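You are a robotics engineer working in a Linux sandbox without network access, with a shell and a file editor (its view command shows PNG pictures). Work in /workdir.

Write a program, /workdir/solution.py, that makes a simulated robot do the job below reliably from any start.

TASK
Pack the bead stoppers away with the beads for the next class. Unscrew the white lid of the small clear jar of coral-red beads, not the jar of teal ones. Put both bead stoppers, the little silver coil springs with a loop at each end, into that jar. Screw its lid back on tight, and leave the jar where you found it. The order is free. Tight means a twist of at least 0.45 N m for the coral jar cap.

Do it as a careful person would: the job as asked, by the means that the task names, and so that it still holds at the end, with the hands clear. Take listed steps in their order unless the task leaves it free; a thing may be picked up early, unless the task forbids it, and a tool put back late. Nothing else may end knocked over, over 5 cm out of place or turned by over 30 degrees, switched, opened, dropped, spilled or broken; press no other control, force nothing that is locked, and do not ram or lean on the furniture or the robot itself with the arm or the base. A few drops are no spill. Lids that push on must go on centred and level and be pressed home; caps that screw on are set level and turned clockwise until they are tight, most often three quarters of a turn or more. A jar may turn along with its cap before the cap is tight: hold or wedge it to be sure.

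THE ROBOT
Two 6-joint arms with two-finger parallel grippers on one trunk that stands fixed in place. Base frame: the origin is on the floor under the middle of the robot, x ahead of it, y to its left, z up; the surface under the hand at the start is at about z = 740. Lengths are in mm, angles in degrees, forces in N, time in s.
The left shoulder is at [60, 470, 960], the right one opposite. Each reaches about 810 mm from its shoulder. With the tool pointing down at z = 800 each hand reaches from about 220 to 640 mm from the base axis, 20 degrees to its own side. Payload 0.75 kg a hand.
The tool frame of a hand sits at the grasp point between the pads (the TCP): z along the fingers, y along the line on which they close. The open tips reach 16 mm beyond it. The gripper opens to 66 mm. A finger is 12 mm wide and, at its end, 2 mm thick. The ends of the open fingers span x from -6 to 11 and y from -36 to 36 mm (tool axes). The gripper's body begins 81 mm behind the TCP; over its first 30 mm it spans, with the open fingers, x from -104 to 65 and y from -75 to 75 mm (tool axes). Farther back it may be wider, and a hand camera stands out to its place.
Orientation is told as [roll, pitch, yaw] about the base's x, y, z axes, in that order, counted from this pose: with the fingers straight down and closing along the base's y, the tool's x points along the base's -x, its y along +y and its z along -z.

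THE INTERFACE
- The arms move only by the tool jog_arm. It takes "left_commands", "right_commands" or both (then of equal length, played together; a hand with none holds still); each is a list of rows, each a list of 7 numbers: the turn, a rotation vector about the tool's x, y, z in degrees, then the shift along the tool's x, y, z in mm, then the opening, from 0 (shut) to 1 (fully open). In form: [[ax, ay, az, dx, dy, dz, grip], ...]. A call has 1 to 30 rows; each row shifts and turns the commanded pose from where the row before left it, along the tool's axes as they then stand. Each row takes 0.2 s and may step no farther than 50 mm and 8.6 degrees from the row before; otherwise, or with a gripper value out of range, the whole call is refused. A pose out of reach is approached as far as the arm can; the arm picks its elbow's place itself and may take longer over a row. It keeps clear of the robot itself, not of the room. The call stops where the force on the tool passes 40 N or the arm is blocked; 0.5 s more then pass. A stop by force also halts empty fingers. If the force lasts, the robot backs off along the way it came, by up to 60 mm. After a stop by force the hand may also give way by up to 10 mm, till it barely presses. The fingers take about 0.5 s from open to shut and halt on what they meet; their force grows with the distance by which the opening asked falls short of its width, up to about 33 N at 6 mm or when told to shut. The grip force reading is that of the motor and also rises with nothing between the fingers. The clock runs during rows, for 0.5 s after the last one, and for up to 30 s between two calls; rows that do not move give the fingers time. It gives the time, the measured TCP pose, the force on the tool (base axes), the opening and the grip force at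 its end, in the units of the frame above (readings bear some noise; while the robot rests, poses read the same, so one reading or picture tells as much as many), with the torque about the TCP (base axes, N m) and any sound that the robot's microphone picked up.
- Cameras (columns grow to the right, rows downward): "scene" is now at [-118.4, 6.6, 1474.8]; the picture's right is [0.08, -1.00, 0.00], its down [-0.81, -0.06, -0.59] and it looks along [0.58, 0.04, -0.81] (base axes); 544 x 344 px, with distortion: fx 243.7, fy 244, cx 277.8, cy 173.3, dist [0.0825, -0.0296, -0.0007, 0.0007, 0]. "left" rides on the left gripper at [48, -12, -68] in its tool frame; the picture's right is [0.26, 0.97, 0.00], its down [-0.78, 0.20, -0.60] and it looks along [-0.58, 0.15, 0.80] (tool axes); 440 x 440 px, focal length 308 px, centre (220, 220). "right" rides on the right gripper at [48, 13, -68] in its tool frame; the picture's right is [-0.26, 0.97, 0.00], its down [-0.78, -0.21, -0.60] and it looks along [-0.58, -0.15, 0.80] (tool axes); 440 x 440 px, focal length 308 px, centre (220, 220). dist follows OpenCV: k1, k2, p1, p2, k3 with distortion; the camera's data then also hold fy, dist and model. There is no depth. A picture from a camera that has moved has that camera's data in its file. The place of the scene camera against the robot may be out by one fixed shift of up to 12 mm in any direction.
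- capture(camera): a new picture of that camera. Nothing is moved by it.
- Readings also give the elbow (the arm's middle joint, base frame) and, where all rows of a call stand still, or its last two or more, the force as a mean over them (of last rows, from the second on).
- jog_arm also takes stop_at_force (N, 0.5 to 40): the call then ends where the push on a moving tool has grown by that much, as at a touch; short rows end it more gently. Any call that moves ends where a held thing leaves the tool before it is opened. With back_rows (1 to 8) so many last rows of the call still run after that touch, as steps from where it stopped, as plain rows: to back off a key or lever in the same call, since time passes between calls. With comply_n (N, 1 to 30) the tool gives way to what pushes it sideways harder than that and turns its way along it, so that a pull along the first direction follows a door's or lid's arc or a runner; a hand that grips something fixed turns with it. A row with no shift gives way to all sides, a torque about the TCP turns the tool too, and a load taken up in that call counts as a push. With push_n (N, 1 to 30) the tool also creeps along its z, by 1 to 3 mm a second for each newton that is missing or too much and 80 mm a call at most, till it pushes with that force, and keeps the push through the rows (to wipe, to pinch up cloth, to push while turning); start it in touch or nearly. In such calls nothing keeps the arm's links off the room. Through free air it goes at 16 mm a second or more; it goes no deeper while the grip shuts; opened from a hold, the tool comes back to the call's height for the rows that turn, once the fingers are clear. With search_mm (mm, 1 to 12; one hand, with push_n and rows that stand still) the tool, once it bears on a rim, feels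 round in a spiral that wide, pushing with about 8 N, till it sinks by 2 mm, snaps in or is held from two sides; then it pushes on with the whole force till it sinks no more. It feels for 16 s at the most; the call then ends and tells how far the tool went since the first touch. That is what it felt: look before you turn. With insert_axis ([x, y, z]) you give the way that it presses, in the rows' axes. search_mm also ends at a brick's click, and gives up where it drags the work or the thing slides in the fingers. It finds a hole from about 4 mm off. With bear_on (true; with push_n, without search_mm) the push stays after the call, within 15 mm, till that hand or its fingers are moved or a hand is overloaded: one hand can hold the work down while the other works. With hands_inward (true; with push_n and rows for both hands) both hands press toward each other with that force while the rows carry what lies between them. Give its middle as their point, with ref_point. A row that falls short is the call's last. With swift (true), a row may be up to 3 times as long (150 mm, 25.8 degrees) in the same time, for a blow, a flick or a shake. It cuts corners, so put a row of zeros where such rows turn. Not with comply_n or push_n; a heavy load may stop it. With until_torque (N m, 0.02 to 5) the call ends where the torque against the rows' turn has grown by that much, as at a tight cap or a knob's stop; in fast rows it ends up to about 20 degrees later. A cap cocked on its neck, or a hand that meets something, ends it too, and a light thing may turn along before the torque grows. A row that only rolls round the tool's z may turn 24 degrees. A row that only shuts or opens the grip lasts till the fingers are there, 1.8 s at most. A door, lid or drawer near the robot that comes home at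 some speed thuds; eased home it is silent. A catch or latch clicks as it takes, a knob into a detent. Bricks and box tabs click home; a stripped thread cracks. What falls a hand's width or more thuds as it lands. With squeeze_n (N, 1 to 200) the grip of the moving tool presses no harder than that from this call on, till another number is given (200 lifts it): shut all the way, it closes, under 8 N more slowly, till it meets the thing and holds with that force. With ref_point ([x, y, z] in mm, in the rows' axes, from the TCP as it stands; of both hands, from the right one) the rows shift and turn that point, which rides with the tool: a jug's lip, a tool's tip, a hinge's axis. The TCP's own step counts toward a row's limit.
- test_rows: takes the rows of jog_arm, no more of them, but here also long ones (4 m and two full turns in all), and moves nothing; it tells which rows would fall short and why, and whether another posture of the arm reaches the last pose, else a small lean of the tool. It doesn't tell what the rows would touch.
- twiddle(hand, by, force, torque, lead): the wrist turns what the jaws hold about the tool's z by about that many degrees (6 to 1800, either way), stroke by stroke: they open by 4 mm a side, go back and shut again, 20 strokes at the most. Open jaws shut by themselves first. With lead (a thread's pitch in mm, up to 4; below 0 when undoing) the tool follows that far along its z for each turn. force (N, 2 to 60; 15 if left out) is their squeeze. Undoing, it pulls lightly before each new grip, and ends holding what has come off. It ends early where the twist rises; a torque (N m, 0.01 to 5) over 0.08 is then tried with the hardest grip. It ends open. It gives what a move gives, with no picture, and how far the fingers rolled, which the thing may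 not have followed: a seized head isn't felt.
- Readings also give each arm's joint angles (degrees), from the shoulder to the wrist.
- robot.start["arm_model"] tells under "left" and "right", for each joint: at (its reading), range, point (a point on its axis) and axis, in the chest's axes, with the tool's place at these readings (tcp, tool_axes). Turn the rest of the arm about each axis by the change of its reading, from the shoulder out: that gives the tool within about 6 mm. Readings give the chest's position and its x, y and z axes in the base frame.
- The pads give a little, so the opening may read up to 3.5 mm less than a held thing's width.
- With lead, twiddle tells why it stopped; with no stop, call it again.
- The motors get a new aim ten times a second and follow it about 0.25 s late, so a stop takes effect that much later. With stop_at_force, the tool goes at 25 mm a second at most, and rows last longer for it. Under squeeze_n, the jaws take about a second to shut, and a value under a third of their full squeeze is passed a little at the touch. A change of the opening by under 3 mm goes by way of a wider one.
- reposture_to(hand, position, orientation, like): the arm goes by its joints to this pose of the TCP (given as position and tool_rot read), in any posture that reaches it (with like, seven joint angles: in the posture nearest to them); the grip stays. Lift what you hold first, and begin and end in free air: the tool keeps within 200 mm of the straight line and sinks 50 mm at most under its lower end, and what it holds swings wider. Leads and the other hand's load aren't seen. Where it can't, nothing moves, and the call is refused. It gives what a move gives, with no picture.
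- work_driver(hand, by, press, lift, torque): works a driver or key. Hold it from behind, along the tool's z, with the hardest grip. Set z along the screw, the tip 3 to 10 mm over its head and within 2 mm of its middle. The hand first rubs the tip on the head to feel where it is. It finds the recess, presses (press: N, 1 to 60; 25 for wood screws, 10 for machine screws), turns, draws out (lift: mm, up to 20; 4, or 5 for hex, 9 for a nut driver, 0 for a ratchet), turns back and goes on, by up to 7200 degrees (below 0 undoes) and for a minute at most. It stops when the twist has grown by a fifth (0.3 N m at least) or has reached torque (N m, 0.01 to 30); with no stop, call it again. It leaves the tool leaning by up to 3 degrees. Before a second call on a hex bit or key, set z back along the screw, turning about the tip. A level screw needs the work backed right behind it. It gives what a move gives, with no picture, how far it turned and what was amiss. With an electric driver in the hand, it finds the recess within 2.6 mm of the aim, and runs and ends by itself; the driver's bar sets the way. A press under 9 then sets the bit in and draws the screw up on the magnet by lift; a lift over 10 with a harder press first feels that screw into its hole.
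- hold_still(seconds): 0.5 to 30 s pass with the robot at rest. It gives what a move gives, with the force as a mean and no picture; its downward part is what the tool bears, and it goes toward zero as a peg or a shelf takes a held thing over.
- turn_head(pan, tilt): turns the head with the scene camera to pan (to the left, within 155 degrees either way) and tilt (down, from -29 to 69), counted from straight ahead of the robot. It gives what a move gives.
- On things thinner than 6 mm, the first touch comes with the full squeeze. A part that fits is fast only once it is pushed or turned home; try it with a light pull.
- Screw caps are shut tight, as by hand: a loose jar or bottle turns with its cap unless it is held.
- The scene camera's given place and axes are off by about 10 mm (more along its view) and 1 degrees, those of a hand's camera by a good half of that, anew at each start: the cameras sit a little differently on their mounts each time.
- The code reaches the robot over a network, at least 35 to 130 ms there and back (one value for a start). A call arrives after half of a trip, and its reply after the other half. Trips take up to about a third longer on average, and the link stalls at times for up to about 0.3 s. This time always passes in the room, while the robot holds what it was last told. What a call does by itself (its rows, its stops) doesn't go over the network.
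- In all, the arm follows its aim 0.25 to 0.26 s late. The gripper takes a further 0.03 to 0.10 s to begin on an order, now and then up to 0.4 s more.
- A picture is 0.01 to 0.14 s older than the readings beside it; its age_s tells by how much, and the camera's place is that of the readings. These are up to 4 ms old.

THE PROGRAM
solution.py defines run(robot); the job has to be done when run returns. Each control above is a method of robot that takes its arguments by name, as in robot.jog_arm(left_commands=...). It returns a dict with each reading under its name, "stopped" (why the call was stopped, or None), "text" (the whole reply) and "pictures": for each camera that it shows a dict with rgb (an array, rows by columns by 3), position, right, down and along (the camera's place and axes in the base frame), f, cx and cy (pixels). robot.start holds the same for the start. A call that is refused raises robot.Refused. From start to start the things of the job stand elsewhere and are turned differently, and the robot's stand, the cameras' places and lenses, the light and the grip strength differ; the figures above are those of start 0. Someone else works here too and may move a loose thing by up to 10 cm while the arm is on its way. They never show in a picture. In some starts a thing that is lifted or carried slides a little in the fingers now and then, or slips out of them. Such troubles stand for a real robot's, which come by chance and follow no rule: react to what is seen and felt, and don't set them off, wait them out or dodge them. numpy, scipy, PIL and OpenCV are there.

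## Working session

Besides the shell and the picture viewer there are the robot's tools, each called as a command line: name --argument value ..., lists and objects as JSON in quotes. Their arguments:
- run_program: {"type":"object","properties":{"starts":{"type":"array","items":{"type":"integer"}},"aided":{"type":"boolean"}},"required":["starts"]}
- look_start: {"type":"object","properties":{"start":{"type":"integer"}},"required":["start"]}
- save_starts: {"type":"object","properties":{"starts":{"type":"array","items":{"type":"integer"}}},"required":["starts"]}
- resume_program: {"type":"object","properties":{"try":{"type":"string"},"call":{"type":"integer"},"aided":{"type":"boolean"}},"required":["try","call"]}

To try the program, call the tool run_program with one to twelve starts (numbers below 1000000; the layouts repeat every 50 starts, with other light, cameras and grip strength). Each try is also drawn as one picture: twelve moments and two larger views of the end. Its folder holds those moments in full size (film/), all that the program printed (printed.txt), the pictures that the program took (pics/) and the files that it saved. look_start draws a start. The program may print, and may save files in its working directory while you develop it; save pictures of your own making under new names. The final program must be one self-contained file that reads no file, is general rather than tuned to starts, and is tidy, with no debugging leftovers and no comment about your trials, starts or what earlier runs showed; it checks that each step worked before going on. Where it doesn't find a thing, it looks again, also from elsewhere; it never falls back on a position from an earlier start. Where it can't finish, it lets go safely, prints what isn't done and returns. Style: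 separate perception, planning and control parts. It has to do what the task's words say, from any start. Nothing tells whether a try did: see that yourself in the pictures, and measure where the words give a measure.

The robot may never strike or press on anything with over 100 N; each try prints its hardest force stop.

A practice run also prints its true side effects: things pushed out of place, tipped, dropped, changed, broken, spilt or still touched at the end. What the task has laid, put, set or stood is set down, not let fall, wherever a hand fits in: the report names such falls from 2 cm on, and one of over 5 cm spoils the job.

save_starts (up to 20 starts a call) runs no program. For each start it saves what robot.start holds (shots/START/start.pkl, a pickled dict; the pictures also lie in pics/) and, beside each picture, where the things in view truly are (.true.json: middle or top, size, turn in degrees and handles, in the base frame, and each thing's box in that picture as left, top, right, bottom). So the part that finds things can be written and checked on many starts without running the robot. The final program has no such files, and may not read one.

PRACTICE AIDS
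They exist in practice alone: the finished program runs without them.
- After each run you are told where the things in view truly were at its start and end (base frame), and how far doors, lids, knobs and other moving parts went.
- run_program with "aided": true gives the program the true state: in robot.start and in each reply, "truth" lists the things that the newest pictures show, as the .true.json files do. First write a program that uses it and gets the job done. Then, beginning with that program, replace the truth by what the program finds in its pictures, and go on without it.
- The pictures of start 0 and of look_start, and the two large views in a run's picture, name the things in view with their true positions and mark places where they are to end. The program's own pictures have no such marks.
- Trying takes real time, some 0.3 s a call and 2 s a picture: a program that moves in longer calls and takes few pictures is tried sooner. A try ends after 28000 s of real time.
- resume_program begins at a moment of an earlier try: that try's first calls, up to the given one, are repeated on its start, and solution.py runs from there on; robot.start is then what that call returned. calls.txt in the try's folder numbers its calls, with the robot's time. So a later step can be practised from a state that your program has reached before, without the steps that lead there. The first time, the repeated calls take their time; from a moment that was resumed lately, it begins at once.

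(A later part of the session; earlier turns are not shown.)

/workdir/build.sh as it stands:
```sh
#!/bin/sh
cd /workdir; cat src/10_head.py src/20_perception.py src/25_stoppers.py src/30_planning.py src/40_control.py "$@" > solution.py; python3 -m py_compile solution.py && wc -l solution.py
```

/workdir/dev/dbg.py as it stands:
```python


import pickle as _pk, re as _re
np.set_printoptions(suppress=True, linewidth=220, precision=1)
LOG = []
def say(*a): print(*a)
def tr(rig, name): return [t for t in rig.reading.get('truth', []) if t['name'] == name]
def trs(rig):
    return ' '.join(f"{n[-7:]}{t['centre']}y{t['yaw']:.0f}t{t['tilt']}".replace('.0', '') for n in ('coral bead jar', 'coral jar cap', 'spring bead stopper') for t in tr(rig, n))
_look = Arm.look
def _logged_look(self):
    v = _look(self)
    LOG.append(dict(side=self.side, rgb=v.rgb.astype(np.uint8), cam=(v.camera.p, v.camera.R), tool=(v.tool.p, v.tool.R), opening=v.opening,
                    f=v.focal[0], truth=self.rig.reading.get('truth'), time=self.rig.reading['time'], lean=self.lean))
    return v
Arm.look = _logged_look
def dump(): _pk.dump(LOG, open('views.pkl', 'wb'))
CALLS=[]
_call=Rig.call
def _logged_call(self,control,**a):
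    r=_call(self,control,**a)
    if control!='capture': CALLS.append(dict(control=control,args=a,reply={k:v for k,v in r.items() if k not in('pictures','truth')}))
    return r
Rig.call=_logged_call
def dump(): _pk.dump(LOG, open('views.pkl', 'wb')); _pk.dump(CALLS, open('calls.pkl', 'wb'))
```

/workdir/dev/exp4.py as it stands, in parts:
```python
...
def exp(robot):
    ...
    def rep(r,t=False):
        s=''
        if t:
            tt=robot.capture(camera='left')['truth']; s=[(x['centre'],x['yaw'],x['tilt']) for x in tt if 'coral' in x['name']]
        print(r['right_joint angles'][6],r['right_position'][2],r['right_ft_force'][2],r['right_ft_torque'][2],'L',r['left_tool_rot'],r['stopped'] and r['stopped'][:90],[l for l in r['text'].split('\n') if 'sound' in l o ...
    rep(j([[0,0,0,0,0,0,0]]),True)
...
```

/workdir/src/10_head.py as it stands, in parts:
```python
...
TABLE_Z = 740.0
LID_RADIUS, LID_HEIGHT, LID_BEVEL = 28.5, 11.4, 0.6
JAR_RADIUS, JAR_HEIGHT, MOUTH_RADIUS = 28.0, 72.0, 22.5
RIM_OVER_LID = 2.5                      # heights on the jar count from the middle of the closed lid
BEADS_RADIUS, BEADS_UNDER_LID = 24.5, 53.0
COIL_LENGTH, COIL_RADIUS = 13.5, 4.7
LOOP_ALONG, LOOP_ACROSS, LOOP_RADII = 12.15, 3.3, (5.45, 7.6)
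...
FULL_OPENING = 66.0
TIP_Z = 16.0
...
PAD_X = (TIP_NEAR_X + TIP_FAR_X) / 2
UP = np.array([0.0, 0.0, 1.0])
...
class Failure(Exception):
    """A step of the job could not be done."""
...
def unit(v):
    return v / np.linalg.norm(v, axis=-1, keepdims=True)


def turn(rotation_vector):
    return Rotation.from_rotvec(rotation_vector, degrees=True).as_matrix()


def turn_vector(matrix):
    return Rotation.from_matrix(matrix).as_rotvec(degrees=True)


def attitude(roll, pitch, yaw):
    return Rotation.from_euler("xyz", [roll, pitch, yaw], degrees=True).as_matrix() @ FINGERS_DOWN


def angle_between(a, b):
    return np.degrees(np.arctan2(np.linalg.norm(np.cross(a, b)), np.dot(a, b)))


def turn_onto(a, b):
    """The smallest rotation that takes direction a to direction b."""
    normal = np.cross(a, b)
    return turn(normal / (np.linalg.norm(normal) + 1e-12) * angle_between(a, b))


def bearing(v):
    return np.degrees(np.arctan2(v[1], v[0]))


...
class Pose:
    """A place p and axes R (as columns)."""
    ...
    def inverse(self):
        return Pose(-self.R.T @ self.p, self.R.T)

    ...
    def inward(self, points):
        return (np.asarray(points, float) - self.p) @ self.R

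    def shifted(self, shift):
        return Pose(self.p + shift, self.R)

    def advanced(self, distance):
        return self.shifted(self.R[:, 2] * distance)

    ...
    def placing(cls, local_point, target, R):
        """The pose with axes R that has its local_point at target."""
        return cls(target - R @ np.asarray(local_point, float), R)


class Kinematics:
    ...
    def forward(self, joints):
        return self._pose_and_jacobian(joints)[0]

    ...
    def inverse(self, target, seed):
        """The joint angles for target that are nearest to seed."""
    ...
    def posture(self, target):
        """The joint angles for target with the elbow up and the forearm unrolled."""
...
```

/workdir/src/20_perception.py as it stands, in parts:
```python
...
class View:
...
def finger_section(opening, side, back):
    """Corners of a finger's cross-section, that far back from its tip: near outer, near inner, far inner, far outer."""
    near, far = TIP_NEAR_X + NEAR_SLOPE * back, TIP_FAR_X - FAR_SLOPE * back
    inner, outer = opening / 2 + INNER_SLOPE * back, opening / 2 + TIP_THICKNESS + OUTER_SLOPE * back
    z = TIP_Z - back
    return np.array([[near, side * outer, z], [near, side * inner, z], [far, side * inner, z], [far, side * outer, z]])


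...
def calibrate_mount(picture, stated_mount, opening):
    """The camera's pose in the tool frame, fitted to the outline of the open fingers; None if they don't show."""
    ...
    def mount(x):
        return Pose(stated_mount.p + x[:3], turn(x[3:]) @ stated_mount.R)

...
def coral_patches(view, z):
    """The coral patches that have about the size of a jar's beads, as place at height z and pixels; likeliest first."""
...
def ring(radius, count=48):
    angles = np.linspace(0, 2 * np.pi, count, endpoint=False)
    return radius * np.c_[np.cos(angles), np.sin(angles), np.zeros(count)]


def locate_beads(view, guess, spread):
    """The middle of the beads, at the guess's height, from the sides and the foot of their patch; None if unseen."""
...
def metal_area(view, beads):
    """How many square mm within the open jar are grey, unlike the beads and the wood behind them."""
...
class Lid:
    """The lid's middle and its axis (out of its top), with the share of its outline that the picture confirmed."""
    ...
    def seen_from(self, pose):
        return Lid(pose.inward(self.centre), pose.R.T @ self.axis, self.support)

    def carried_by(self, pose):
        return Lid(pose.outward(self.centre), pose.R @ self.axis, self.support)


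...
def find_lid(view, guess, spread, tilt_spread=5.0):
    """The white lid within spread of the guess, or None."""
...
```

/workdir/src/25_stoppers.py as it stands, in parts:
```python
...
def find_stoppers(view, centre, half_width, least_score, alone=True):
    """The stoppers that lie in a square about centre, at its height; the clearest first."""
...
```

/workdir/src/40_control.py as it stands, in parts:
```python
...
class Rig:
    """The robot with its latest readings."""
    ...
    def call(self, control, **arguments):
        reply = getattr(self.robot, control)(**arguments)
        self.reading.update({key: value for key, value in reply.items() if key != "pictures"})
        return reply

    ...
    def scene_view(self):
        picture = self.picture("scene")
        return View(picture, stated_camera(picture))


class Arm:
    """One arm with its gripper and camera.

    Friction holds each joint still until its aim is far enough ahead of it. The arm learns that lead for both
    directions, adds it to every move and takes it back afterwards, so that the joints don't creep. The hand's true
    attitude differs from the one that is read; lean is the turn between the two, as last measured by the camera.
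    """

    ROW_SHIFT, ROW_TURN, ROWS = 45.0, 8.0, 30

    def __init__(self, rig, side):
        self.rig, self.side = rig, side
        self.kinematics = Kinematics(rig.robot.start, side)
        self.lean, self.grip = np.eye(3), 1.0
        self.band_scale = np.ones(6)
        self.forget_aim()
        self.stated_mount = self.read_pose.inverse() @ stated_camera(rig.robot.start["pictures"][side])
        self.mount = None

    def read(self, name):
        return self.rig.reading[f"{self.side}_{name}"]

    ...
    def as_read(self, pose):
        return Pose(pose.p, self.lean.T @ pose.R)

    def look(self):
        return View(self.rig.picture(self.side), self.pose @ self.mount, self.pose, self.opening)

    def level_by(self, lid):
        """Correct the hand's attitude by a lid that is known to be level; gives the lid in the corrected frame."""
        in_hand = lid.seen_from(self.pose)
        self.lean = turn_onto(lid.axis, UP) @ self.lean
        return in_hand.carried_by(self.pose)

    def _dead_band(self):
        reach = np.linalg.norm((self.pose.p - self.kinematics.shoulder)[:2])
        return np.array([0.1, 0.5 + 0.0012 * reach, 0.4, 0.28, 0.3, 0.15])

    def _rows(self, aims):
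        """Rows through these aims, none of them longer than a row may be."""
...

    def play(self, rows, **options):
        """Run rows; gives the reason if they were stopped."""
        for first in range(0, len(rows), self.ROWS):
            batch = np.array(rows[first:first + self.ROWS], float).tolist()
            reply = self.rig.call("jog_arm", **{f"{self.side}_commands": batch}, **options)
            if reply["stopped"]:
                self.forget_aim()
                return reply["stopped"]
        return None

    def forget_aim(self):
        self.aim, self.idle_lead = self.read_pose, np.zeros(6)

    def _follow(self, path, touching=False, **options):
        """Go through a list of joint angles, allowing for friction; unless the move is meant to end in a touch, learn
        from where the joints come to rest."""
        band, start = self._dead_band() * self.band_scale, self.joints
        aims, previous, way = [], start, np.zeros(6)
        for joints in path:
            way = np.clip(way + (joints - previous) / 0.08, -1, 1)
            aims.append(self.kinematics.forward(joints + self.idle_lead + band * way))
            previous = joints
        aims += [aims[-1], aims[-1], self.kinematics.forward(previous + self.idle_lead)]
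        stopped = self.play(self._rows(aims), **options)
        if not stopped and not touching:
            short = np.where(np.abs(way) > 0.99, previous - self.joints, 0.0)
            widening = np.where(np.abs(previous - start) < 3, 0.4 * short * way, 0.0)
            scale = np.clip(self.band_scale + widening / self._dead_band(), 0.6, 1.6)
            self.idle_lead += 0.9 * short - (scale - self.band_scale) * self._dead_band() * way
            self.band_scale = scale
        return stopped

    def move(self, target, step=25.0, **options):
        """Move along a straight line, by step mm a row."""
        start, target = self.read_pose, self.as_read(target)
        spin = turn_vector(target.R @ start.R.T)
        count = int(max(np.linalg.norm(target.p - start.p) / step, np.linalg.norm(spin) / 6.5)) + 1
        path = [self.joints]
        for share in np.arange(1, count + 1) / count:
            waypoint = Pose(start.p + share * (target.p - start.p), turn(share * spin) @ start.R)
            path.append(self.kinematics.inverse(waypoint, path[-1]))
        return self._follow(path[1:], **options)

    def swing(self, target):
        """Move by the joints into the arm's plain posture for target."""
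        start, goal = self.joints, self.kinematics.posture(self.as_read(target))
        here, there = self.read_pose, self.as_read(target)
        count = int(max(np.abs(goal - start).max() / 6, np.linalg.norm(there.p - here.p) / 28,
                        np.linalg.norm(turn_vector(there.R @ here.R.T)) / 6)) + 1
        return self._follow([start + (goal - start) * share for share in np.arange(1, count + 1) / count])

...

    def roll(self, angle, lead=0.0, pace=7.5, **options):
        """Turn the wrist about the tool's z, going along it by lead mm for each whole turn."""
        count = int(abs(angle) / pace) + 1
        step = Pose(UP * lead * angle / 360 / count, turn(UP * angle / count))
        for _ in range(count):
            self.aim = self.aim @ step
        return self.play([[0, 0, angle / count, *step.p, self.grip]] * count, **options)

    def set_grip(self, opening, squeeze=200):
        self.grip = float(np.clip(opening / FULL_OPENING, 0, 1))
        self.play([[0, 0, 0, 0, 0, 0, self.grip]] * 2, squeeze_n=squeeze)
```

```bash
cd /workdir && cat > src/30_planning.py <<'E'


# ---------------------------------------------------------------------------------------------------------------------
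# Planning
# ---------------------------------------------------------------------------------------------------------------------

JAR_IN_HAND = np.array([PAD_X, 0.0, 9.0])       # where the held point of each thing lies in the tool frame
LID_IN_HAND = np.array([0.0, 0.0, 9.3])
COIL_IN_HAND = np.array([PAD_X, 0.0, TIP_Z - COIL_RADIUS])
HOLD_UNDER_LID, HOLD_PITCH = 41.0, 5.0
LONGEST_SHIFT = 22.0                            # the jar stands safely this far off the middle of its block
ROLL_RANGE = 163.0


def reaches(kinematics, pose, least_bend=50.0):
    """Whether the arm gets there clear of its stops and with the elbow bent enough to move finely."""
    joints = kinematics.posture(pose)
    within = np.all((joints > kinematics.limits[:, 0] + 1.5) & (joints < kinematics.limits[:, 1] - 1.5))
    return within and joints[2] > least_bend and np.linalg.norm(kinematics.forward(joints).p - pose.p) < 1


def facing(kinematics, point, pitch):
    """Tool axes with the fingers pointing from the shoulder toward point, that many degrees below level."""
    return attitude(0, pitch - 90, bearing(point - kinematics.shoulder))


def outward(kinematics, point):
    return unit((point - kinematics.shoulder) * [1, 1, 0])


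def plan_view(kinematics, mount, point, distance):
    """A pose from which the camera sees point from that distance, clear of the fingers and as steeply as it can."""
    ahead = mount.outward(distance * unit(np.array([0.0, -0.25, 1.0])))
    poses = (Pose.placing(ahead, point, facing(kinematics, point, pitch)) for pitch in range(110, 35, -5))
    return next((pose for pose in poses if reaches(kinematics, pose)), None)


def plan_survey(kinematics, centre, radii, spacing):
    """Points of the table on arcs about the shoulder, the nearest to centre first."""
    points = [kinematics.shoulder * [1, 1, 0] + UP * centre[2] + turn(UP * angle)[:, 0] * radius for radius in radii
              for angle in bearing(centre - kinematics.shoulder) + np.degrees(np.arange(-1, 2) * spacing / radius)]
    return sorted(points, key=lambda point: np.linalg.norm(point - centre))


def plan_jar_grip(kinematics, lid_centre):
    """The hand around the jar's wall, from the side."""
    return Pose.placing(JAR_IN_HAND, lid_centre - UP * HOLD_UNDER_LID, facing(kinematics, lid_centre, HOLD_PITCH))


def plan_jar_shift(kinematics, lid_centre, lean):
    """The least shift of the jar that lets this arm hold it, as a vector."""
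    for distance in np.arange(0, LONGEST_SHIFT + 1, 2.0):
        shift = -distance * outward(kinematics, lid_centre)
        grip = plan_jar_grip(kinematics, lid_centre + shift)
        if reaches(kinematics, Pose(grip.p, lean.T @ grip.R), least_bend=40):
            break
    return shift


def plan_lid_grip(hand, lid, in_hand=Lid(LID_IN_HAND, -UP)):
    """The pose, rolled as the hand is now, that brings in_hand (in the tool frame) onto lid."""
    return Pose.placing(in_hand.centre, lid.centre, turn_onto(hand.R @ in_hand.axis, lid.axis) @ hand.R)


def plan_pick(kinematics, stopper, like):
    """The fingers on both sides of the coil, as upright as the reach allows and rolled most like those axes."""
    axis = turn(UP * stopper.heading)[:, 0]
    for pitch in range(90, 47, -2):
        along = facing(kinematics, stopper.centre, pitch)[:, 2]
        across = unit(np.cross(along, axis))
        across *= np.sign(across @ like[:, 1]) or 1.0
        pose = Pose.placing(COIL_IN_HAND, stopper.centre, np.c_[np.cross(across, along), across, along])
        if reaches(kinematics, pose):
            return pose
    return None


def stopper_points(stopper):
    """Points on the outside of the stopper's coil and loops."""
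    c, s, zero = ring(1.0, 12).T
    parts = [np.c_[zero + end * COIL_LENGTH / 2, COIL_RADIUS * c, COIL_RADIUS * s] for end in (-1, 1)]
    parts += [np.c_[end * LOOP_ALONG + LOOP_RADII[0] * c, LOOP_ACROSS + LOOP_RADII[1] * s, zero] for end in (-1, 1)]
    return Pose(stopper.centre, turn(UP * stopper.heading)).outward(np.vstack(parts))


def plan_release_axes(kinematics, mouth):
    """A slant at which the arm reaches over the jar's mouth and a stopper goes in end first."""
    for pitch in range(55, 19, -3):
        axes = facing(kinematics, mouth, pitch)
        if reaches(kinematics, Pose.placing(COIL_IN_HAND, mouth, axes)):
            break
    return axes


def plan_release(mouth, axes, load, opening):
    """The pose with the load (points in the tool frame) centred in the jar, as deep as the opened fingers can go."""
    spread = load @ axes.T
    over_rim = Pose(mouth - (spread.min(0) + spread.max(0)) / 2, axes)
    fingers = np.vstack([finger_section(opening, side, back) for side in (-1, 1) for back in range(62)])
    fingers = over_rim.outward(fingers) - mouth
    over_wall = np.linalg.norm(fingers[:, :2], axis=1) > MOUTH_RADIUS - 2.0
    return over_rim.shifted(UP * (3.0 - fingers[over_wall, 2].min()))
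E
python3 - <<'E'
s=open('/workdir/src/40_control.py').read()
a=s.index("    def play(self"); b=s.index("    def move(self")
s=s[:a]+'''    def play(self, rows, **options):
        """Run rows; gives the reason if they ended early."""
        for first in range(0, len(rows), self.ROWS):
            batch = np.array(rows[first:first + self.ROWS], float).tolist()
            reply = self.rig.call("jog_arm", **{f"{self.side}_commands": batch}, **options)
            stopped = reply["stopped"] or next((key for key in reply if "out of reach" in key), None)
            if stopped:
                self.aim = self.read_pose
                return stopped
        return None

    def _aim_at(self, joints):
        return self.kinematics.forward(np.clip(joints, *(self.kinematics.limits + self.END_MARGINS).T))

    def _follow(self, path, pressing=False, **options):
        """Go through a list of joint angles, allowing for friction. Unless the move is to end pressing on something,
        relax afterwards and learn from where the joints come to rest."""
        band, start = self._dead_band(), self.joints
        aims, previous, way = [], start, np.zeros(6)
        for joints in path:
            way = np.clip(way + (joints - previous) / 0.08, -1, 1)
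            aims.append(self._aim_at(joints + self.idle_lead + band * self.band_scale * way))
            previous = joints
        aims += [aims[-1]] * 2
        if pressing:
            return self.play(self._rows(aims), **options)
        stopped = self.play(self._rows(aims + [self._aim_at(previous + self.idle_lead)]), **options)
        if not stopped:
            short = np.where(np.abs(way) > 0.99, previous - self.joints, 0.0)
            widening = np.where(np.abs(previous - start) < 3, 0.4 * short * way, 0.0)
            scale = np.clip(self.band_scale + widening / band, 0.6, 1.6)
            lead = self.idle_lead + 0.9 * short - (scale - self.band_scale) * band * way
            self.band_scale, self.idle_lead = scale, np.clip(lead, -self.LONGEST_LEAD, self.LONGEST_LEAD)
        return stopped

'''+s[b:]
s=s.replace("    ROW_SHIFT, ROW_TURN, ROWS = 45.0, 8.0, 30\n","""    ROW_SHIFT, ROW_TURN, ROWS = 45.0, 8.0, 30
    END_MARGINS = np.outer([1.0, 0.4, 1.0, 1.0, 1.0, 6.0], [1, -1])
    LONGEST_LEAD = np.array([1.0, 3.0, 3.0, 2.0, 3.0, 2.0])
""")
s=s.replace("        self.band_scale = np.ones(6)\n        self.forget_aim()\n","        self.aim, self.idle_lead, self.band_scale = self.read_pose, np.zeros(6), np.ones(6)\n")
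a=s.index("    def swing(self"); b=s.index("    def roll(self")
s=s[:a]+'''    def swing_joints(self, goal):
        """Move all joints evenly to goal; a stop on the way is tried once more."""
        for _ in range(2):
            start, here, there = self.joints, self.read_pose, self.kinematics.forward(goal)
            count = int(max(np.abs(goal - start).max() / 6, np.linalg.norm(there.p - here.p) / 28,
                            np.linalg.norm(turn_vector(there.R @ here.R.T)) / 6)) + 1
            if not self._follow([start + (goal - start) * share for share in np.arange(1, count + 1) / count]):
                return
        raise Failure(f"the {self.side} arm is blocked")

    def swing(self, target):
        """Move by the joints into the arm's plain posture for target."""
        self.swing_joints(self.kinematics.posture(self.as_read(target)))

    def settle(self, target, within=1.2, step=25.0, tries=6):
        """Move straight to target and correct what is left; tells whether it came near."""
        stops = 0
        for _ in range(tries):
            miss = self.pose.inverse() @ target
            if stops > 1 or np.linalg.norm(miss.p) < within and np.linalg.norm(turn_vector(miss.R)) < 0.7 * within:
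                break
            stops += bool(self.move(target, step))
        return np.linalg.norm(self.pose.p - target.p) < 2.5 * within

'''+s[b:]
s=s.replace('''    def set_grip(self, opening, squeeze=200):
        self.grip = float(np.clip(opening / FULL_OPENING, 0, 1))
        self.play([[0, 0, 0, 0, 0, 0, self.grip]] * 2, squeeze_n=squeeze)''','''    def set_grip(self, opening):
        self.grip = float(np.clip(opening / FULL_OPENING, 0, 1))
        self.play([[0, 0, 0, 0, 0, 0, self.grip]] * 2)

    def calibrate_camera(self):
        """Find where the camera truly sits on the hand, trying other backgrounds if need be."""
        picture = self.rig.robot.start["pictures"][self.side]
        for roll in (25, -50, 75, -100, None):
            self.mount = calibrate_mount(picture, self.stated_mount, FULL_OPENING)
            if self.mount is not None:
                return
            if roll is not None:
                self.set_grip(FULL_OPENING)
                self.roll(roll)
                picture = self.rig.picture(self.side)
        raise Failure(f"the {self.side} camera doesn't show its fingers")''')
open('/workdir/src/40_control.py','w').write(s)
E
cat > src/50_task.py <<'E'


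# ---------------------------------------------------------------------------------------------------------------------
# The job
# ---------------------------------------------------------------------------------------------------------------------

STOPPER_COUNT = 2
LID_Z_GUESS = TABLE_Z + 130.0
THREAD_PITCH = 3.5
TIGHT_READING = 0.68                    # N m: 0.45 on the lid, the wrist's friction and a margin


class LostSight(Failure):
    """A thing is not where it was last seen."""


class Mark:
    """The middle of the closed lid as an arm finds it in one posture, with the hand's lean there."""

    def __init__(self, arm, centre):
        self.arm, self.centre, self.lean = arm, centre, arm.lean

    def recall(self, drift=0.0):
        self.arm.lean = self.lean
        return self.centre + drift


class Job:
    def __init__(self, robot):
        self.rig = Rig(robot)
        self.left, self.right = Arm(self.rig, "left"), Arm(self.rig, "right")
        self.front = self.side = self.mouth = self.top = None       # marks for the four postures at the jar
        self.home = None                                            # where the right hand first found the lid
        self.drift = np.zeros(3)                                    # how far the jar has moved since it was marked
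        self.packed, self.lid_state = 0, "untouched"
        self.hints = []

    # --- Finding the jar ---------------------------------------------------------------------------------------------

    def see_lid(self, arm, guess, spread):
        for _ in range(2):
            lid = find_lid(arm.look(), guess, spread)
            if lid is not None:
                return lid
            spread += 10
        raise LostSight(f"the {arm.side} camera doesn't find the lid")

    def jar_guesses(self):
        """Places where the lid may be: from the head's camera first, then from a sweep of the left hand."""
        def within_reach(view):
            places = [place + UP * BEADS_UNDER_LID for place, _ in coral_patches(view, LID_Z_GUESS - BEADS_UNDER_LID)]
            return [place for place in places if np.linalg.norm(place - self.left.kinematics.shoulder) < 850 and
                    np.linalg.norm(place - self.right.kinematics.shoulder) < 700]

        yield from within_reach(self.rig.scene_view())
        for pan in (-20, 10):
            self.rig.call("turn_head", pan=pan, tilt=55)
            yield from within_reach(self.rig.scene_view())
        for point in plan_survey(self.left.kinematics, np.array([400.0, -100.0, LID_Z_GUESS]), (680, 520), 200):
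            self.left.swing(plan_view(self.left.kinematics, self.left.mount, point, 300))
            yield from within_reach(self.left.look())

    def find_jar(self):
        """Find the white lid over the coral beads with the left camera."""
        left = self.left
        for guess in self.jar_guesses():
            pose = plan_view(left.kinematics, left.mount, guess - UP * 20, 230)
            if pose is None:
                continue
            self.park_right(guess)
            left.swing(pose)
            view = left.look()
            beads = locate_beads(view, guess - UP * BEADS_UNDER_LID, 150)
            lid = beads is not None and find_lid(view, Lid(beads + UP * BEADS_UNDER_LID), 35)
            if lid:
                return left.level_by(lid)
        raise Failure("the jar of coral beads wasn't found")

    def park_right(self, jar):
        """Swing the right hand about its shoulder to the right of the jar, out of the left hand's way."""
        right = self.right
        offset = (jar - right.kinematics.shoulder)[:2]
        goal = bearing(offset) - np.degrees(250 / np.linalg.norm(offset))
        swing = min(goal - bearing(right.pose.p - right.kinematics.shoulder), 0.0)
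        right.swing_joints(right.joints + [swing * right.kinematics.axes[0][2], 0, 0, 0, 0, 0])

    def mark_mouth(self, lid):
        """While the lid is on and easy to see, note where the jar is for the postures that will fill it."""
        left = self.left
        self.front_pose = plan_view(left.kinematics, left.mount, lid.centre - UP * 30, 200)
        left.swing(self.front_pose)
        left.settle(self.front_pose, 3)
        view = left.look()
        lid = find_lid(view, lid, 25)
        beads = lid and locate_beads(view, lid.centre - UP * BEADS_UNDER_LID, 30)
        if beads is None:
            raise LostSight("the left camera doesn't find the jar")
        self.front = Mark(left, beads + UP * BEADS_UNDER_LID)
        self.release_axes = plan_release_axes(left.kinematics, lid.centre)
        lid = left.level_by(lid)
        for height in (42, 30):
            left.settle(Pose.placing(COIL_IN_HAND, lid.centre + UP * height, self.release_axes), 3)
            lid = left.level_by(self.see_lid(left, lid, 10))
        self.mouth, self.drift = Mark(left, lid.centre), np.zeros(3)
        left.move(self.front_pose)
        return lid

    def check_open_jar(self):
        """See from the front where the open jar stands now; gives how much metal shows in it."""
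        left = self.left
        expected = self.front.recall(self.drift) - UP * BEADS_UNDER_LID
        for _ in range(3):
            pose = self.front_pose.shifted(self.drift)
            left.swing(pose)
            left.settle(pose, 2.5)
            view = left.look()
            beads = locate_beads(view, expected, 130)
            if beads is not None:
                surprise = np.linalg.norm(beads - expected)
                self.drift, expected = self.drift + beads - expected, beads
                if surprise < 8:
                    return metal_area(view, beads)
        raise Failure("the open jar is no longer in sight")

    # --- Holding the jar and the lid ---------------------------------------------------------------------------------

    def go_beside_jar(self, lid):
        """Bring the left hand level with the jar, short of it; gives the lid as seen from there."""
        left = self.left
        grip = plan_jar_grip(left.kinematics, lid.centre)
        left.swing(grip.advanced(-115).shifted(UP * 25))
        left.settle(grip.advanced(-65), 4)
        return left.level_by(self.see_lid(left, lid, 25))

    def hold_closed_jar(self, lid):
        left = self.left
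        for back, within in ((24, 2.0), (0, 1.5)):
            left.settle(plan_jar_grip(left.kinematics, lid.centre).advanced(-back), within, step=12)
            lid = left.level_by(self.see_lid(left, lid, 7))
        self.side = Mark(left, lid.centre)
        self.close_on_jar(lid.centre)
        self.seat = self.see_lid(left, lid, 5).seen_from(left.pose)
        self.side = Mark(left, left.pose.outward(self.seat.centre))

    def hold_open_jar(self):
        left = self.left
        centre = self.side.recall(self.drift)
        grip = plan_jar_grip(left.kinematics, centre)
        left.swing(grip.advanced(-115).shifted(UP * 25))
        for back, within in ((65, 4.0), (24, 1.5)):
            left.settle(grip.advanced(-back), within)
        self.close_on_jar(centre)
        self.seat = Lid(left.pose.inward(centre) * [1, 0, 1] + self.seat.centre * [0, 1, 0], self.seat.axis)

    def close_on_jar(self, centre):
        left = self.left
        grip = plan_jar_grip(left.kinematics, centre)
        left.settle(grip, 1.3, step=8)
        if np.linalg.norm(left.pose.p - grip.p) > 5:
            raise Failure("the left hand doesn't get round the jar")
        left.set_grip(0)
        if abs(left.opening - 2 * JAR_RADIUS) > 7:
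            raise LostSight("the left hand missed the jar")

    def let_go_of_jar(self):
        left = self.left
        held = left.pose
        left.set_grip(FULL_OPENING)
        left.move(held.advanced(-65), step=12)
        left.move(held.advanced(-115).shifted(UP * 50))

    def grip_lid(self, lid, roll):
        """Take the lid from above, with the wrist at that roll."""
        right = self.right
        if np.linalg.norm(right.pose.p - lid.centre) > 60:
            right.swing(Pose(lid.centre + UP * 70, facing(right.kinematics, lid.centre, 90)))
            lid = right.level_by(self.see_lid(right, lid, 28))
        right.roll(roll - right.joints[5], pace=20)
        for back, within in ((24, 2.0), (0, 1.2)):
            if back == 0:
                lid = self.see_lid(right, lid, 10)
            right.settle(plan_lid_grip(right.pose, lid).advanced(-back), within, step=10)
        lid = self.see_lid(right, lid, 6)
        right.settle(plan_lid_grip(right.pose, lid), 1.2)
        right.set_grip(0)
        if abs(right.opening - 2 * LID_RADIUS) > 5:
            raise LostSight("the right hand missed the lid")
        self.top = Mark(right, lid.centre)
        self.home = lid.centre if self.home is None else self.home
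        return lid

    def let_go_of_lid(self, height):
        self.right.set_grip(FULL_OPENING)
        self.right.move(self.right.pose.advanced(-height), step=8)

    def shift_jar(self, shift):
        """Set the closed jar, which the right hand holds by its lid, down a little to one side."""
        right = self.right
        start = right.pose
        right.settle(start.shifted(UP * 5), 2, step=3)
        right.settle(start.shifted(UP * 5 + shift), 1.5, step=5)
        right.move(start.shifted(shift - UP * 2), step=2, pressing=True)
        self.top.centre = self.top.centre + shift

    # --- Opening -----------------------------------------------------------------------------------------------------

    def open_jar(self):
        for attempts_left in (2, 1, 0):
            try:
                self.take_hold()
                break
            except LostSight:
                self.let_go()
                if not attempts_left:
                    raise
        self.unscrew()
        self.right.move(self.right.pose.shifted(UP * 22), step=10)
        self.lid_lifted = self.right.pose
        self.park_right(self.top.centre)
        self.let_go_of_jar()

    def take_hold(self):
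        """Get the jar into the left hand and its lid into the right one."""
        left = self.left
        self.home = None
        lid = self.go_beside_jar(self.find_jar())
        shift = plan_jar_shift(left.kinematics, lid.centre, left.lean)
        left.move(left.pose.advanced(-50).shifted(UP * 25))
        if shift.any():
            self.grip_lid(lid, 0)
            self.shift_jar(shift)
            self.let_go_of_lid(60)
            self.park_right(lid.centre)
        lid = self.mark_mouth(Lid(lid.centre + shift))
        self.hold_closed_jar(self.go_beside_jar(lid))
        self.grip_lid(Lid(self.side.centre), ROLL_RANGE)

    def lid_over_seat(self, height):
        """Where the left camera sees the lid, and how far it lies from that height over its place when closed."""
        seat = self.seat.carried_by(self.left.pose)
        goal = Lid(seat.centre + seat.axis * height, seat.axis)
        return goal, find_lid(self.left.look(), goal, 9, tilt_spread=3)

    def unscrew(self):
        right = self.right
        self.lid_state = "loose"
        for _ in range(3):
            right.roll(-ROLL_RANGE - right.joints[5], THREAD_PITCH)
            turned = right.pose
            right.move(turned.advanced(-11), step=3)
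            goal, lid = self.lid_over_seat(13)
            if lid and lid.centre[2] > goal.centre[2] - 6 and right.opening > 50:
                self.lid_state = "off"
                return
            right.move(turned, step=3, pressing=True)
            self.let_go_of_lid(20)
            self.grip_lid(Lid(self.top.centre), ROLL_RANGE)
        raise Failure("the lid doesn't come off")

    # --- The stoppers ------------------------------------------------------------------------------------------------

    def note_stoppers(self, view, centre, half_width, least_score):
        """Add what may be stoppers on the table to the hints, and give them."""
        jar = self.front.centre if self.front else np.full(3, np.inf)
        found = [stopper for stopper in find_stoppers(view, centre, half_width, least_score)
                 if np.linalg.norm((stopper.centre - jar)[:2]) > 35]
        for stopper in found:
            if all(np.linalg.norm(stopper.centre - hint) > 25 for hint in self.hints):
                self.hints.append(stopper.centre)
        return found

    def stoppers_in_sight(self):
        """Look at the hinted places, then over the table, and give each stopper that shows."""
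        left = self.left
        middle = np.r_[(self.front.centre + outward(left.kinematics, self.front.centre) * -200)[:2], TABLE_Z + COIL_RADIUS]
        survey = plan_survey(left.kinematics, middle, (530, 680, 380), 230)
        for _ in range(25):
            if not self.hints and not survey:
                return
            point = self.hints.pop(0) if self.hints else survey.pop(0)
            pose = plan_view(left.kinematics, left.mount, point, 270)
            if pose is None:
                continue
            left.swing(pose)
            known = list(self.hints)
            for stopper in self.note_stoppers(left.look(), point, 150, 0.065):
                self.hints = [hint for hint in self.hints if np.linalg.norm(hint - stopper.centre) > 25]
                yield stopper

    def pick_stopper(self, stopper):
        """Pinch the stopper by its coil and lift it; gives its outline in the tool frame, or None."""
        left = self.left
        like = facing(left.kinematics, stopper.centre, 90)
        for height, within, spread in ((60, 4.0, 25), (26, 2.0, 10), (14, 1.5, 6), (None, None, None)):
            pose = plan_pick(left.kinematics, stopper, like) if stopper else None
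            if pose is None:
                self.rise()
                return None
            like = pose.R
            if height is None:
                break
            if height > 50:
                left.swing(pose.shifted(UP * height))
            else:
                left.set_grip(25) if height > 20 else None
            left.settle(pose.shifted(UP * height), within, step=12)
            stopper = track_stopper(left.look(), stopper, spread)
        left.settle(pose.shifted(UP * 14), 1.3, step=8)
        left.move(pose.shifted(-UP * 4), step=4, pressing=True)
        left.set_grip(0)
        load = Pose(np.r_[left.pose.p[:2], pose.p[2]], left.pose.R).inward(stopper_points(stopper))
        load[:, 1] -= load[:24, 1].mean()
        if not self.holds_stopper():
            left.set_grip(25)
        self.rise()
        return load if self.holds_stopper() else None

    def holds_stopper(self):
        return self.left.grip == 0 and 4.5 < self.left.opening < 18

    def rise(self):
        left = self.left
        if left.pose.p[2] < TABLE_Z + 50:
            left.move(left.pose.shifted(UP * 25), step=8)
        left.move(Pose([*left.pose.p[:2], max(left.pose.p[2], LID_Z_GUESS + 45)], left.pose.R))
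        if not self.holds_stopper():
            left.set_grip(FULL_OPENING)

    def drop_in_jar(self, load):
        """Lower the stopper into the jar's mouth and let it go; tells whether it was still in the fingers there."""
        left = self.left
        self.check_open_jar()
        opening = max(left.opening + 7, 16.0 if self.release_axes[2, 2] < -0.7 else 22.0)
        pose = plan_release(self.mouth.recall(self.drift) + UP * RIM_OVER_LID, self.release_axes, load, opening)
        for height, within, step in ((30, 3.0, 25), (16, 1.5, 8), (0, 2.5, 5)):
            if not self.holds_stopper():
                break
            left.settle(pose.shifted(UP * height), within, step, tries=4 if height == 0 else 6)
        held = self.holds_stopper()
        if held:
            left.set_grip(opening)
        if left.pose.p[2] < pose.p[2] + 35:
            left.move(Pose([*left.pose.p[:2], pose.p[2] + 35], left.pose.R), step=8)
        left.set_grip(FULL_OPENING)
        return held

    def pack_stoppers(self):
        metal = self.check_open_jar()
        for _ in range(4 * STOPPER_COUNT):
            if self.packed == STOPPER_COUNT:
                return
            for stopper in self.stoppers_in_sight():
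                load = self.pick_stopper(stopper)
                if load is not None:
                    break
            else:
                return
            self.drop_in_jar(load)
            before, metal = metal, self.check_open_jar()
            self.packed += metal > before + 25

    # --- Closing -----------------------------------------------------------------------------------------------------

    def close_jar(self):
        self.hold_open_jar()
        self.seat_lid()
        for _ in range(4):
            if self.screw_down():
                break
            self.let_go_of_lid(20)
            self.grip_lid(Lid(self.top.recall(self.drift) + UP * 2), -ROLL_RANGE)
        else:
            raise Failure("the lid's thread doesn't take")
        self.tighten()

    def seat_lid(self):
        """Bring the lid back, line it up by the left camera and set it on the neck."""
        right = self.right
        self.top.recall()
        over = self.lid_lifted.shifted(self.drift)
        right.swing_joints(right.kinematics.inverse(right.as_read(over), right.joints))
        right.settle(over.shifted(-UP * 14), 2, step=8)
        for height in (18, 11, 11, 11):
            goal, lid = self.lid_over_seat(height)
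            if lid is None:
                raise Failure("the left camera doesn't find the lid over the jar")
            if np.linalg.norm((lid.centre - goal.centre)[:2]) < 0.9 and angle_between(lid.axis, goal.axis) < 1.5 and height < 15:
                break
            in_hand = Lid(LID_IN_HAND, right.pose.R.T @ lid.axis)
            target = Lid(right.pose.outward(LID_IN_HAND) + goal.centre + UP * (11 - height) - lid.centre, goal.axis)
            right.settle(plan_lid_grip(right.pose, target, in_hand), 0.9, step=5)
        right.move(right.pose.shifted(goal.centre - lid.centre - UP * 11), step=2, pressing=True)
        self.lid_state = "loose"

    def screw_down(self):
        """Turn the lid clockwise; tells whether it came to a stop within the wrist's range."""
        right = self.right
        fast = min(225, ROLL_RANGE - 25 - right.joints[5])
        if right.roll(fast, THREAD_PITCH, until_torque=0.35):
            return True
        return bool(right.roll(ROLL_RANGE - 15 - right.joints[5], THREAD_PITCH, pace=3, until_torque=0.25))

    def tighten(self):
        right = self.right
        peak = 0.0
        for _ in range(22):
            right.roll(0.7)
            peak = max(peak, right.read("ft_torque")[2])
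            if peak > TIGHT_READING:
                break
        goal, lid = self.lid_over_seat(0)
        if peak > TIGHT_READING - 0.1:
            self.lid_state = "tight"

    def put_jar_home(self):
        self.let_go_of_lid(25)
        self.let_go_of_jar()
        lid = self.see_lid(self.right, Lid(self.top.recall(self.drift)), 12)
        if np.linalg.norm((self.home - lid.centre)[:2]) > 5:
            self.right.roll(-self.right.joints[5], pace=20)
            lid = self.grip_lid(lid, 0)
            self.shift_jar((self.home - lid.centre) * [1, 1, 0])
            self.let_go_of_lid(25)

    # --- The whole ---------------------------------------------------------------------------------------------------

    def let_go(self):
        """Take both hands away from the jar."""
        if self.right.pose.p[2] < LID_Z_GUESS + 50:
            self.let_go_of_lid(60)
        if self.left.pose.p[2] < LID_Z_GUESS and self.left.pose.R[2, 2] > -0.4:
            self.let_go_of_jar()

    def run(self):
        left = self.left
        for arm in (left, self.right):
            arm.calibrate_camera()
        self.note_stoppers(left.look(), np.array([400.0, 100.0, TABLE_Z + COIL_RADIUS]), 220, 0.055)
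        self.open_jar()
        self.pack_stoppers()
        self.close_jar()
        self.put_jar_home()
        self.let_go()


def run(robot):
    job = Job(robot)
    try:
        job.run()
    except (Failure, robot.Refused) as trouble:
        print("Stopped:", trouble)
    print(f"{job.packed} of {STOPPER_COUNT} stoppers are in the jar; the lid is {job.lid_state}.")
E
cat > dev/trace.py <<'E'


import functools as _ft, traceback as _tb
def _T(job): return f"{job.rig.reading['time']:.0f}"
def _short(r):
    if isinstance(r, Lid): return f"lid{r.centre} ax{r.axis[:2]*57.3} s{r.support:.2f}"
    if isinstance(r, Stopper): return f"st{r.centre} h{r.heading} s{r.score:.2f}"
    if isinstance(r, (tuple, list)): return ' '.join(_short(x) for x in r)
    if isinstance(r, np.ndarray): return str(r) if r.size <= 3 else f"mid{r[:24].mean(0)}"
    return f"{r:.1f}" if isinstance(r, (float, np.floating)) else str(r)
_F = open('trace.txt', 'w')
def note(*a): print(*a, file=_F, flush=True)
def _wrap(name, fn):
    @_ft.wraps(fn)
    def w(self, *a, **k):
        r = fn(self, *a, **k)
        note(_T(self), name, '' if r is None else _short(r), f"op {self.left.opening}/{self.right.opening}", f"drift{self.drift}" if name == 'check_open_jar' else '',
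             trs(self.rig) if name in ('check_open_jar', 'lid_over_seat', 'hold_closed_jar', 'pick_stopper') else '')
        return r
    return w
for _n, _f in list(vars(Job).items()):
    if callable(_f) and _n not in ('__init__', 'holds_stopper', 'jar_guesses', 'stoppers_in_sight', 'run', 'rise'): setattr(Job, _n, _wrap(_n, _f))
_settle = Arm.settle
def _s(self, target, within=1.2, *a, **k):
    t, n = self.rig.reading['time'], len(CALLS); r = _settle(self, target, within, *a, **k)
    note(f"   {self.side[0]} settle<{within} n{len(CALLS)-n} miss{self.pose.p-target.p} q{self.joints[1:3]}", '' if r else 'FAILED'); return r
Arm.settle = _s
_play = Arm.play
def _p(self, rows, **o):
    r = _play(self, rows, **o)
    if r: note(f"   !! {self.side} {self.rig.reading['time']} {r[:150]} F{self.read('ft_force')} T{self.read('ft_torque')} q{self.joints}")
    if len(rows) == 1 and rows[0][2]: note('   twist', self.read('ft_torque')[2], round(self.joints[5], 1))
    return r
Arm.play = _p
_track = track_stopper
def track_stopper(view, guess, spread):
    r = _track(view, guess, spread); note('   track', _short(r), r and view.tool.inward(r.centre)); return r
_run = run
def run(robot):
    try: _run(robot)
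    finally: dump()
E
./build.sh src/50_task.py dev/dbg.py dev/trace.py
```

```text
1354 solution.py
```

run_program --starts '[8,1,2]' --aided true

```text
start 8: the program ran to its end; ended at 317 s after 178 calls; force stops 0; side effects: jar coral is still touched; jar coral/cap is still touched; picture: runs/011_start8/film.png
truly, at the start (base frame, mm): coral bead jar middle [450.0, -200.0, 836.0], turned -90.0 degrees; spring bead stopper middle [368.0, 5.0, 745.0], turned -147.0 degrees; spring bead stopper middle [539.0, 114.0, 745.0], turned -126.0 degrees; coral jar cap middle [450.0, -200.0, 869.0], turned -90.0 degrees; acrylic block middle [450.0, -200.0, 770.0], turned -90.0 degrees
truly, at the end (base frame, mm): coral bead jar middle [447.0, -186.0, 837.0], turned -85.0 degrees; spring bead stopper middle [461.0, -187.0, 844.0], turned 92.0 degrees; spring bead stopper middle [444.0, -192.0, 839.0], turned -71.0 degrees; coral jar cap middle [447.0, -187.0, 897.0], turned -124.0 degrees; acrylic block middle [450.0, -200.0, 770.0], turned -90.0 degrees; round resin pendant middle [630.0, -160.0, 742.0], turned -90.0 degrees; silver bangle middle [670.0, -20.0, 743.0], turned -90.0 degrees; tool drawer middle [504.0, 42.0, 637.0], slid to 0.0 (shut 0.0, open 340.0); hand mirror middle [685.0, -365.0, 746.0], turned 0.0 degrees; repair dish middle [640.0, 110.0, 752.0], turned -90.0 degrees; packing drawer middle [504.0, -487.0, 637.0], slid to 0.0 (shut 0.0, open 340.0); lamp tray middle [865.0, -210.0, 759.0], slid to 0.0 (shut 0.0, open 100.0)
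truly, parts that move: tool drawer slides from 0 (shut) to 340 (open) mm: 0 at the start, 0 to 0 on the way, 0 at the end; cleaner start key slides from 0 (shut) to 2 (open) mm: -0 at the start, -0 to -0 on the way, -0 at the end; packing drawer slides from 0 (shut) to 340 (open) mm: 0 at the start, 0 to 0 on the way, 0 at the end; lamp timer key slides from 0 (shut) to 2 (open) mm: -0 at the start, -0 to -0 on the way, -0 at the end; lamp tray slides from 0 (shut) to 100 (open) mm: 0 at the start, 0 to 0 on the way, 0 at the end; bead scale tare button slides from 0 (shut) to 2 (open) mm: -0 at the start, -0 to -0 on the way, -0 at the end; 10 dollar key slides from 0 (shut) to 2 (open) mm: -0 at the start, -0 to -0 on the way, -0 at the end; turntable key slides from 0 (shut) to 2 (open) mm: -0 at the start, -0 to -0 on the way, -0 at the end
Stopped: the left camera doesn't find the lid over the jar
2 of 2 stoppers are in the jar; the lid is off.

start 1: the program ran to its end; ended at 258 s after 145 calls; force stops 0; side effects: none; picture: runs/011_start1/film.png
truly, at the start (base frame, mm): coral bead jar middle [350.0, -200.0, 836.0], turned -90.0 degrees; spring bead stopper middle [369.0, 124.0, 745.0], turned 14.0 degrees; spring bead stopper middle [443.0, 79.0, 745.0], turned 34.0 degrees; coral jar cap middle [350.0, -200.0, 869.0], turned -90.0 degrees; acrylic block middle [350.0, -200.0, 770.0], turned -90.0 degrees; oval resin pendant middle [530.0, -220.0, 742.0], turned -90.0 degrees; round resin pendant middle [530.0, -160.0, 742.0], turned -90.0 degrees; silver band ring middle [500.0, 0.0, 742.0], turned -90.0 degrees; silver signet ring middle [500.0, -40.0, 744.0], turned -90.0 degrees; hand mirror middle [585.0, -365.0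, 746.0], turned 0.0 degrees; repair dish middle [540.0, 110.0, 752.0], turned -90.0 degrees; silver bangle middle [570.0, -20.0, 743.0], turned -90.0 degrees; bead dish middle [515.0, 260.0, 757.0], turned -90.0 degrees; lamp timer key middle [760.0, -210.0, 826.0], slid to -0.0 (shut 0.0, open 2.0); bead scale middle [585.0, -560.0, 749.0], turned -90.0 degrees; bead scale tare button middle [499.0, -615.0, 759.0], slid to -0.0 (shut 0.0, open 2.0)
truly, at the end (base frame, mm): coral bead jar middle [350.0, -201.0, 836.0], turned -90.0 degrees; spring bead stopper middle [355.0, -202.0, 838.0], turned -55.0 degrees; spring bead stopper middle [347.0, -205.0, 834.0], turned -67.0 degrees; coral jar cap middle [350.0, -201.0, 869.0], turned -20.0 degrees; acrylic block middle [350.0, -200.0, 770.0], turned -90.0 degrees; silver signet ring middle [500.0, -40.0, 744.0], turned -90.0 degrees; oval resin pendant middle [530.0, -220.0, 742.0], turned -90.0 degrees; round resin pendant middle [530.0, -160.0, 742.0], turned -90.0 degrees; silver bangle middle [570.0, -20.0, 743.0], turned -90.0 degrees; repair dish middle [540.0, 110.0, 752.0], turned -90.0 degrees; hand mirror middle [585.0, -365.0, 746.0], turned 0.0 degrees; cleaner start key middle [664.0, 44.0, 783.0], slid to -0.0 (shut 0.0, open 2.0); lamp timer key middle [760.0, -210.0, 826.0], slid to -0.0 (shut 0.0, open 2.0); bead dish middle [515.0, 260.0, 757.0], turned -90.0 degrees
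truly, parts that move: lamp timer key slides from 0 (shut) to 2 (open) mm: -0 at the start, -0 to -0 on the way, -0 at the end; bead scale tare button slides from 0 (shut) to 2 (open) mm: -0 at the start, -0 to -0 on the way, -0 at the end; turntable key slides from 0 (shut) to 2 (open) mm: -0 at the start, -0 to -0 on the way, -0 at the end; 10 dollar key slides from 0 (shut) to 2 (open) mm: -0 at the start, -0 to -0 on the way, -0 at the end; cleaner start key slides from 0 (shut) to 2 (open) mm: -0 at the start, -0 to -0 on the way, -0 at the end; lamp tray slides from 0 (shut) to 100 (open) mm: 0 at the start, 0 to 0 on the way, 0 at the end; 25 dollar key slides from 0 (shut) to 2 (open) mm: -0 at the start, -0 to -0 on the way, -0 at the end
2 of 2 stoppers are in the jar; the lid is tight.

start 2: the program ran to its end; ended at 285 s after 152 calls; force stops 0; side effects: none; picture: runs/011_start2/film.png
truly, at the start (base frame, mm): coral bead jar middle [400.0, -100.0, 836.0], turned -90.0 degrees; spring bead stopper middle [402.0, 183.0, 745.0], turned -84.0 degrees; spring bead stopper middle [462.0, 120.0, 745.0], turned 61.0 degrees; coral jar cap middle [400.0, -100.0, 869.0], turned -90.0 degrees; acrylic block middle [400.0, -100.0, 770.0], turned -90.0 degrees; silver band ring middle [550.0, 100.0, 742.0], turned -90.0 degrees; silver signet ring middle [550.0, 60.0, 744.0], turned -90.0 degrees; oval resin pendant middle [580.0, -120.0, 742.0], turned -90.0 degrees; round resin pendant middle [580.0, -60.0, 742.0], turned -90.0 degrees
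truly, at the end (base frame, mm): coral bead jar middle [401.0, -107.0, 836.0], turned -90.0 degrees; spring bead stopper middle [397.0, -99.0, 837.0], turned -72.0 degrees; coral jar cap middle [401.0, -107.0, 869.0], turned -46.0 degrees; acrylic block middle [400.0, -100.0, 770.0], turned -90.0 degrees; silver signet ring middle [550.0, 60.0, 744.0], turned -90.0 degrees; oval resin pendant middle [580.0, -120.0, 742.0], turned -90.0 degrees; round resin pendant middle [580.0, -60.0, 742.0], turned -90.0 degrees; tool drawer middle [454.0, 142.0, 637.0], slid to 0.0 (shut 0.0, open 340.0); silver bangle middle [620.0, 80.0, 743.0], turned -90.0 degrees; repair dish middle [590.0, 210.0, 752.0], turned -90.0 degrees; hand mirror middle [635.0, -265.0, 746.0], turned 0.0 degrees; packing drawer middle [454.0, -387.0, 637.0], slid to 0.0 (shut 0.0, open 340.0)
truly, parts that move: packing drawer slides from 0 (shut) to 340 (open) mm: 0 at the start, 0 to 0 on the way, 0 at the end; turntable key slides from 0 (shut) to 2 (open) mm: -0 at the start, -0 to -0 on the way, -0 at the end; tool drawer slides from 0 (shut) to 340 (open) mm: 0 at the start, 0 to 0 on the way, 0 at the end; bead scale tare button slides from 0 (shut) to 2 (open) mm: -0 at the start, -0 to -0 on the way, -0 at the end; 10 dollar key slides from 0 (shut) to 2 (open) mm: -0 at the start, -0 to -0 on the way, -0 at the end; lamp timer key slides from 0 (shut) to 2 (open) mm: -0 at the start, -0 to -0 on the way, -0 at the end; lamp tray slides from 0 (shut) to 100 (open) mm: 0 at the start, 0 to 0 on the way, 0 at the end; cleaner start key slides from 0 (shut) to 2 (open) mm: -0 at the start, -0 to -0 on the way, -0 at the end
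1 of 2 stoppers are in the jar; the lid is tight.
```

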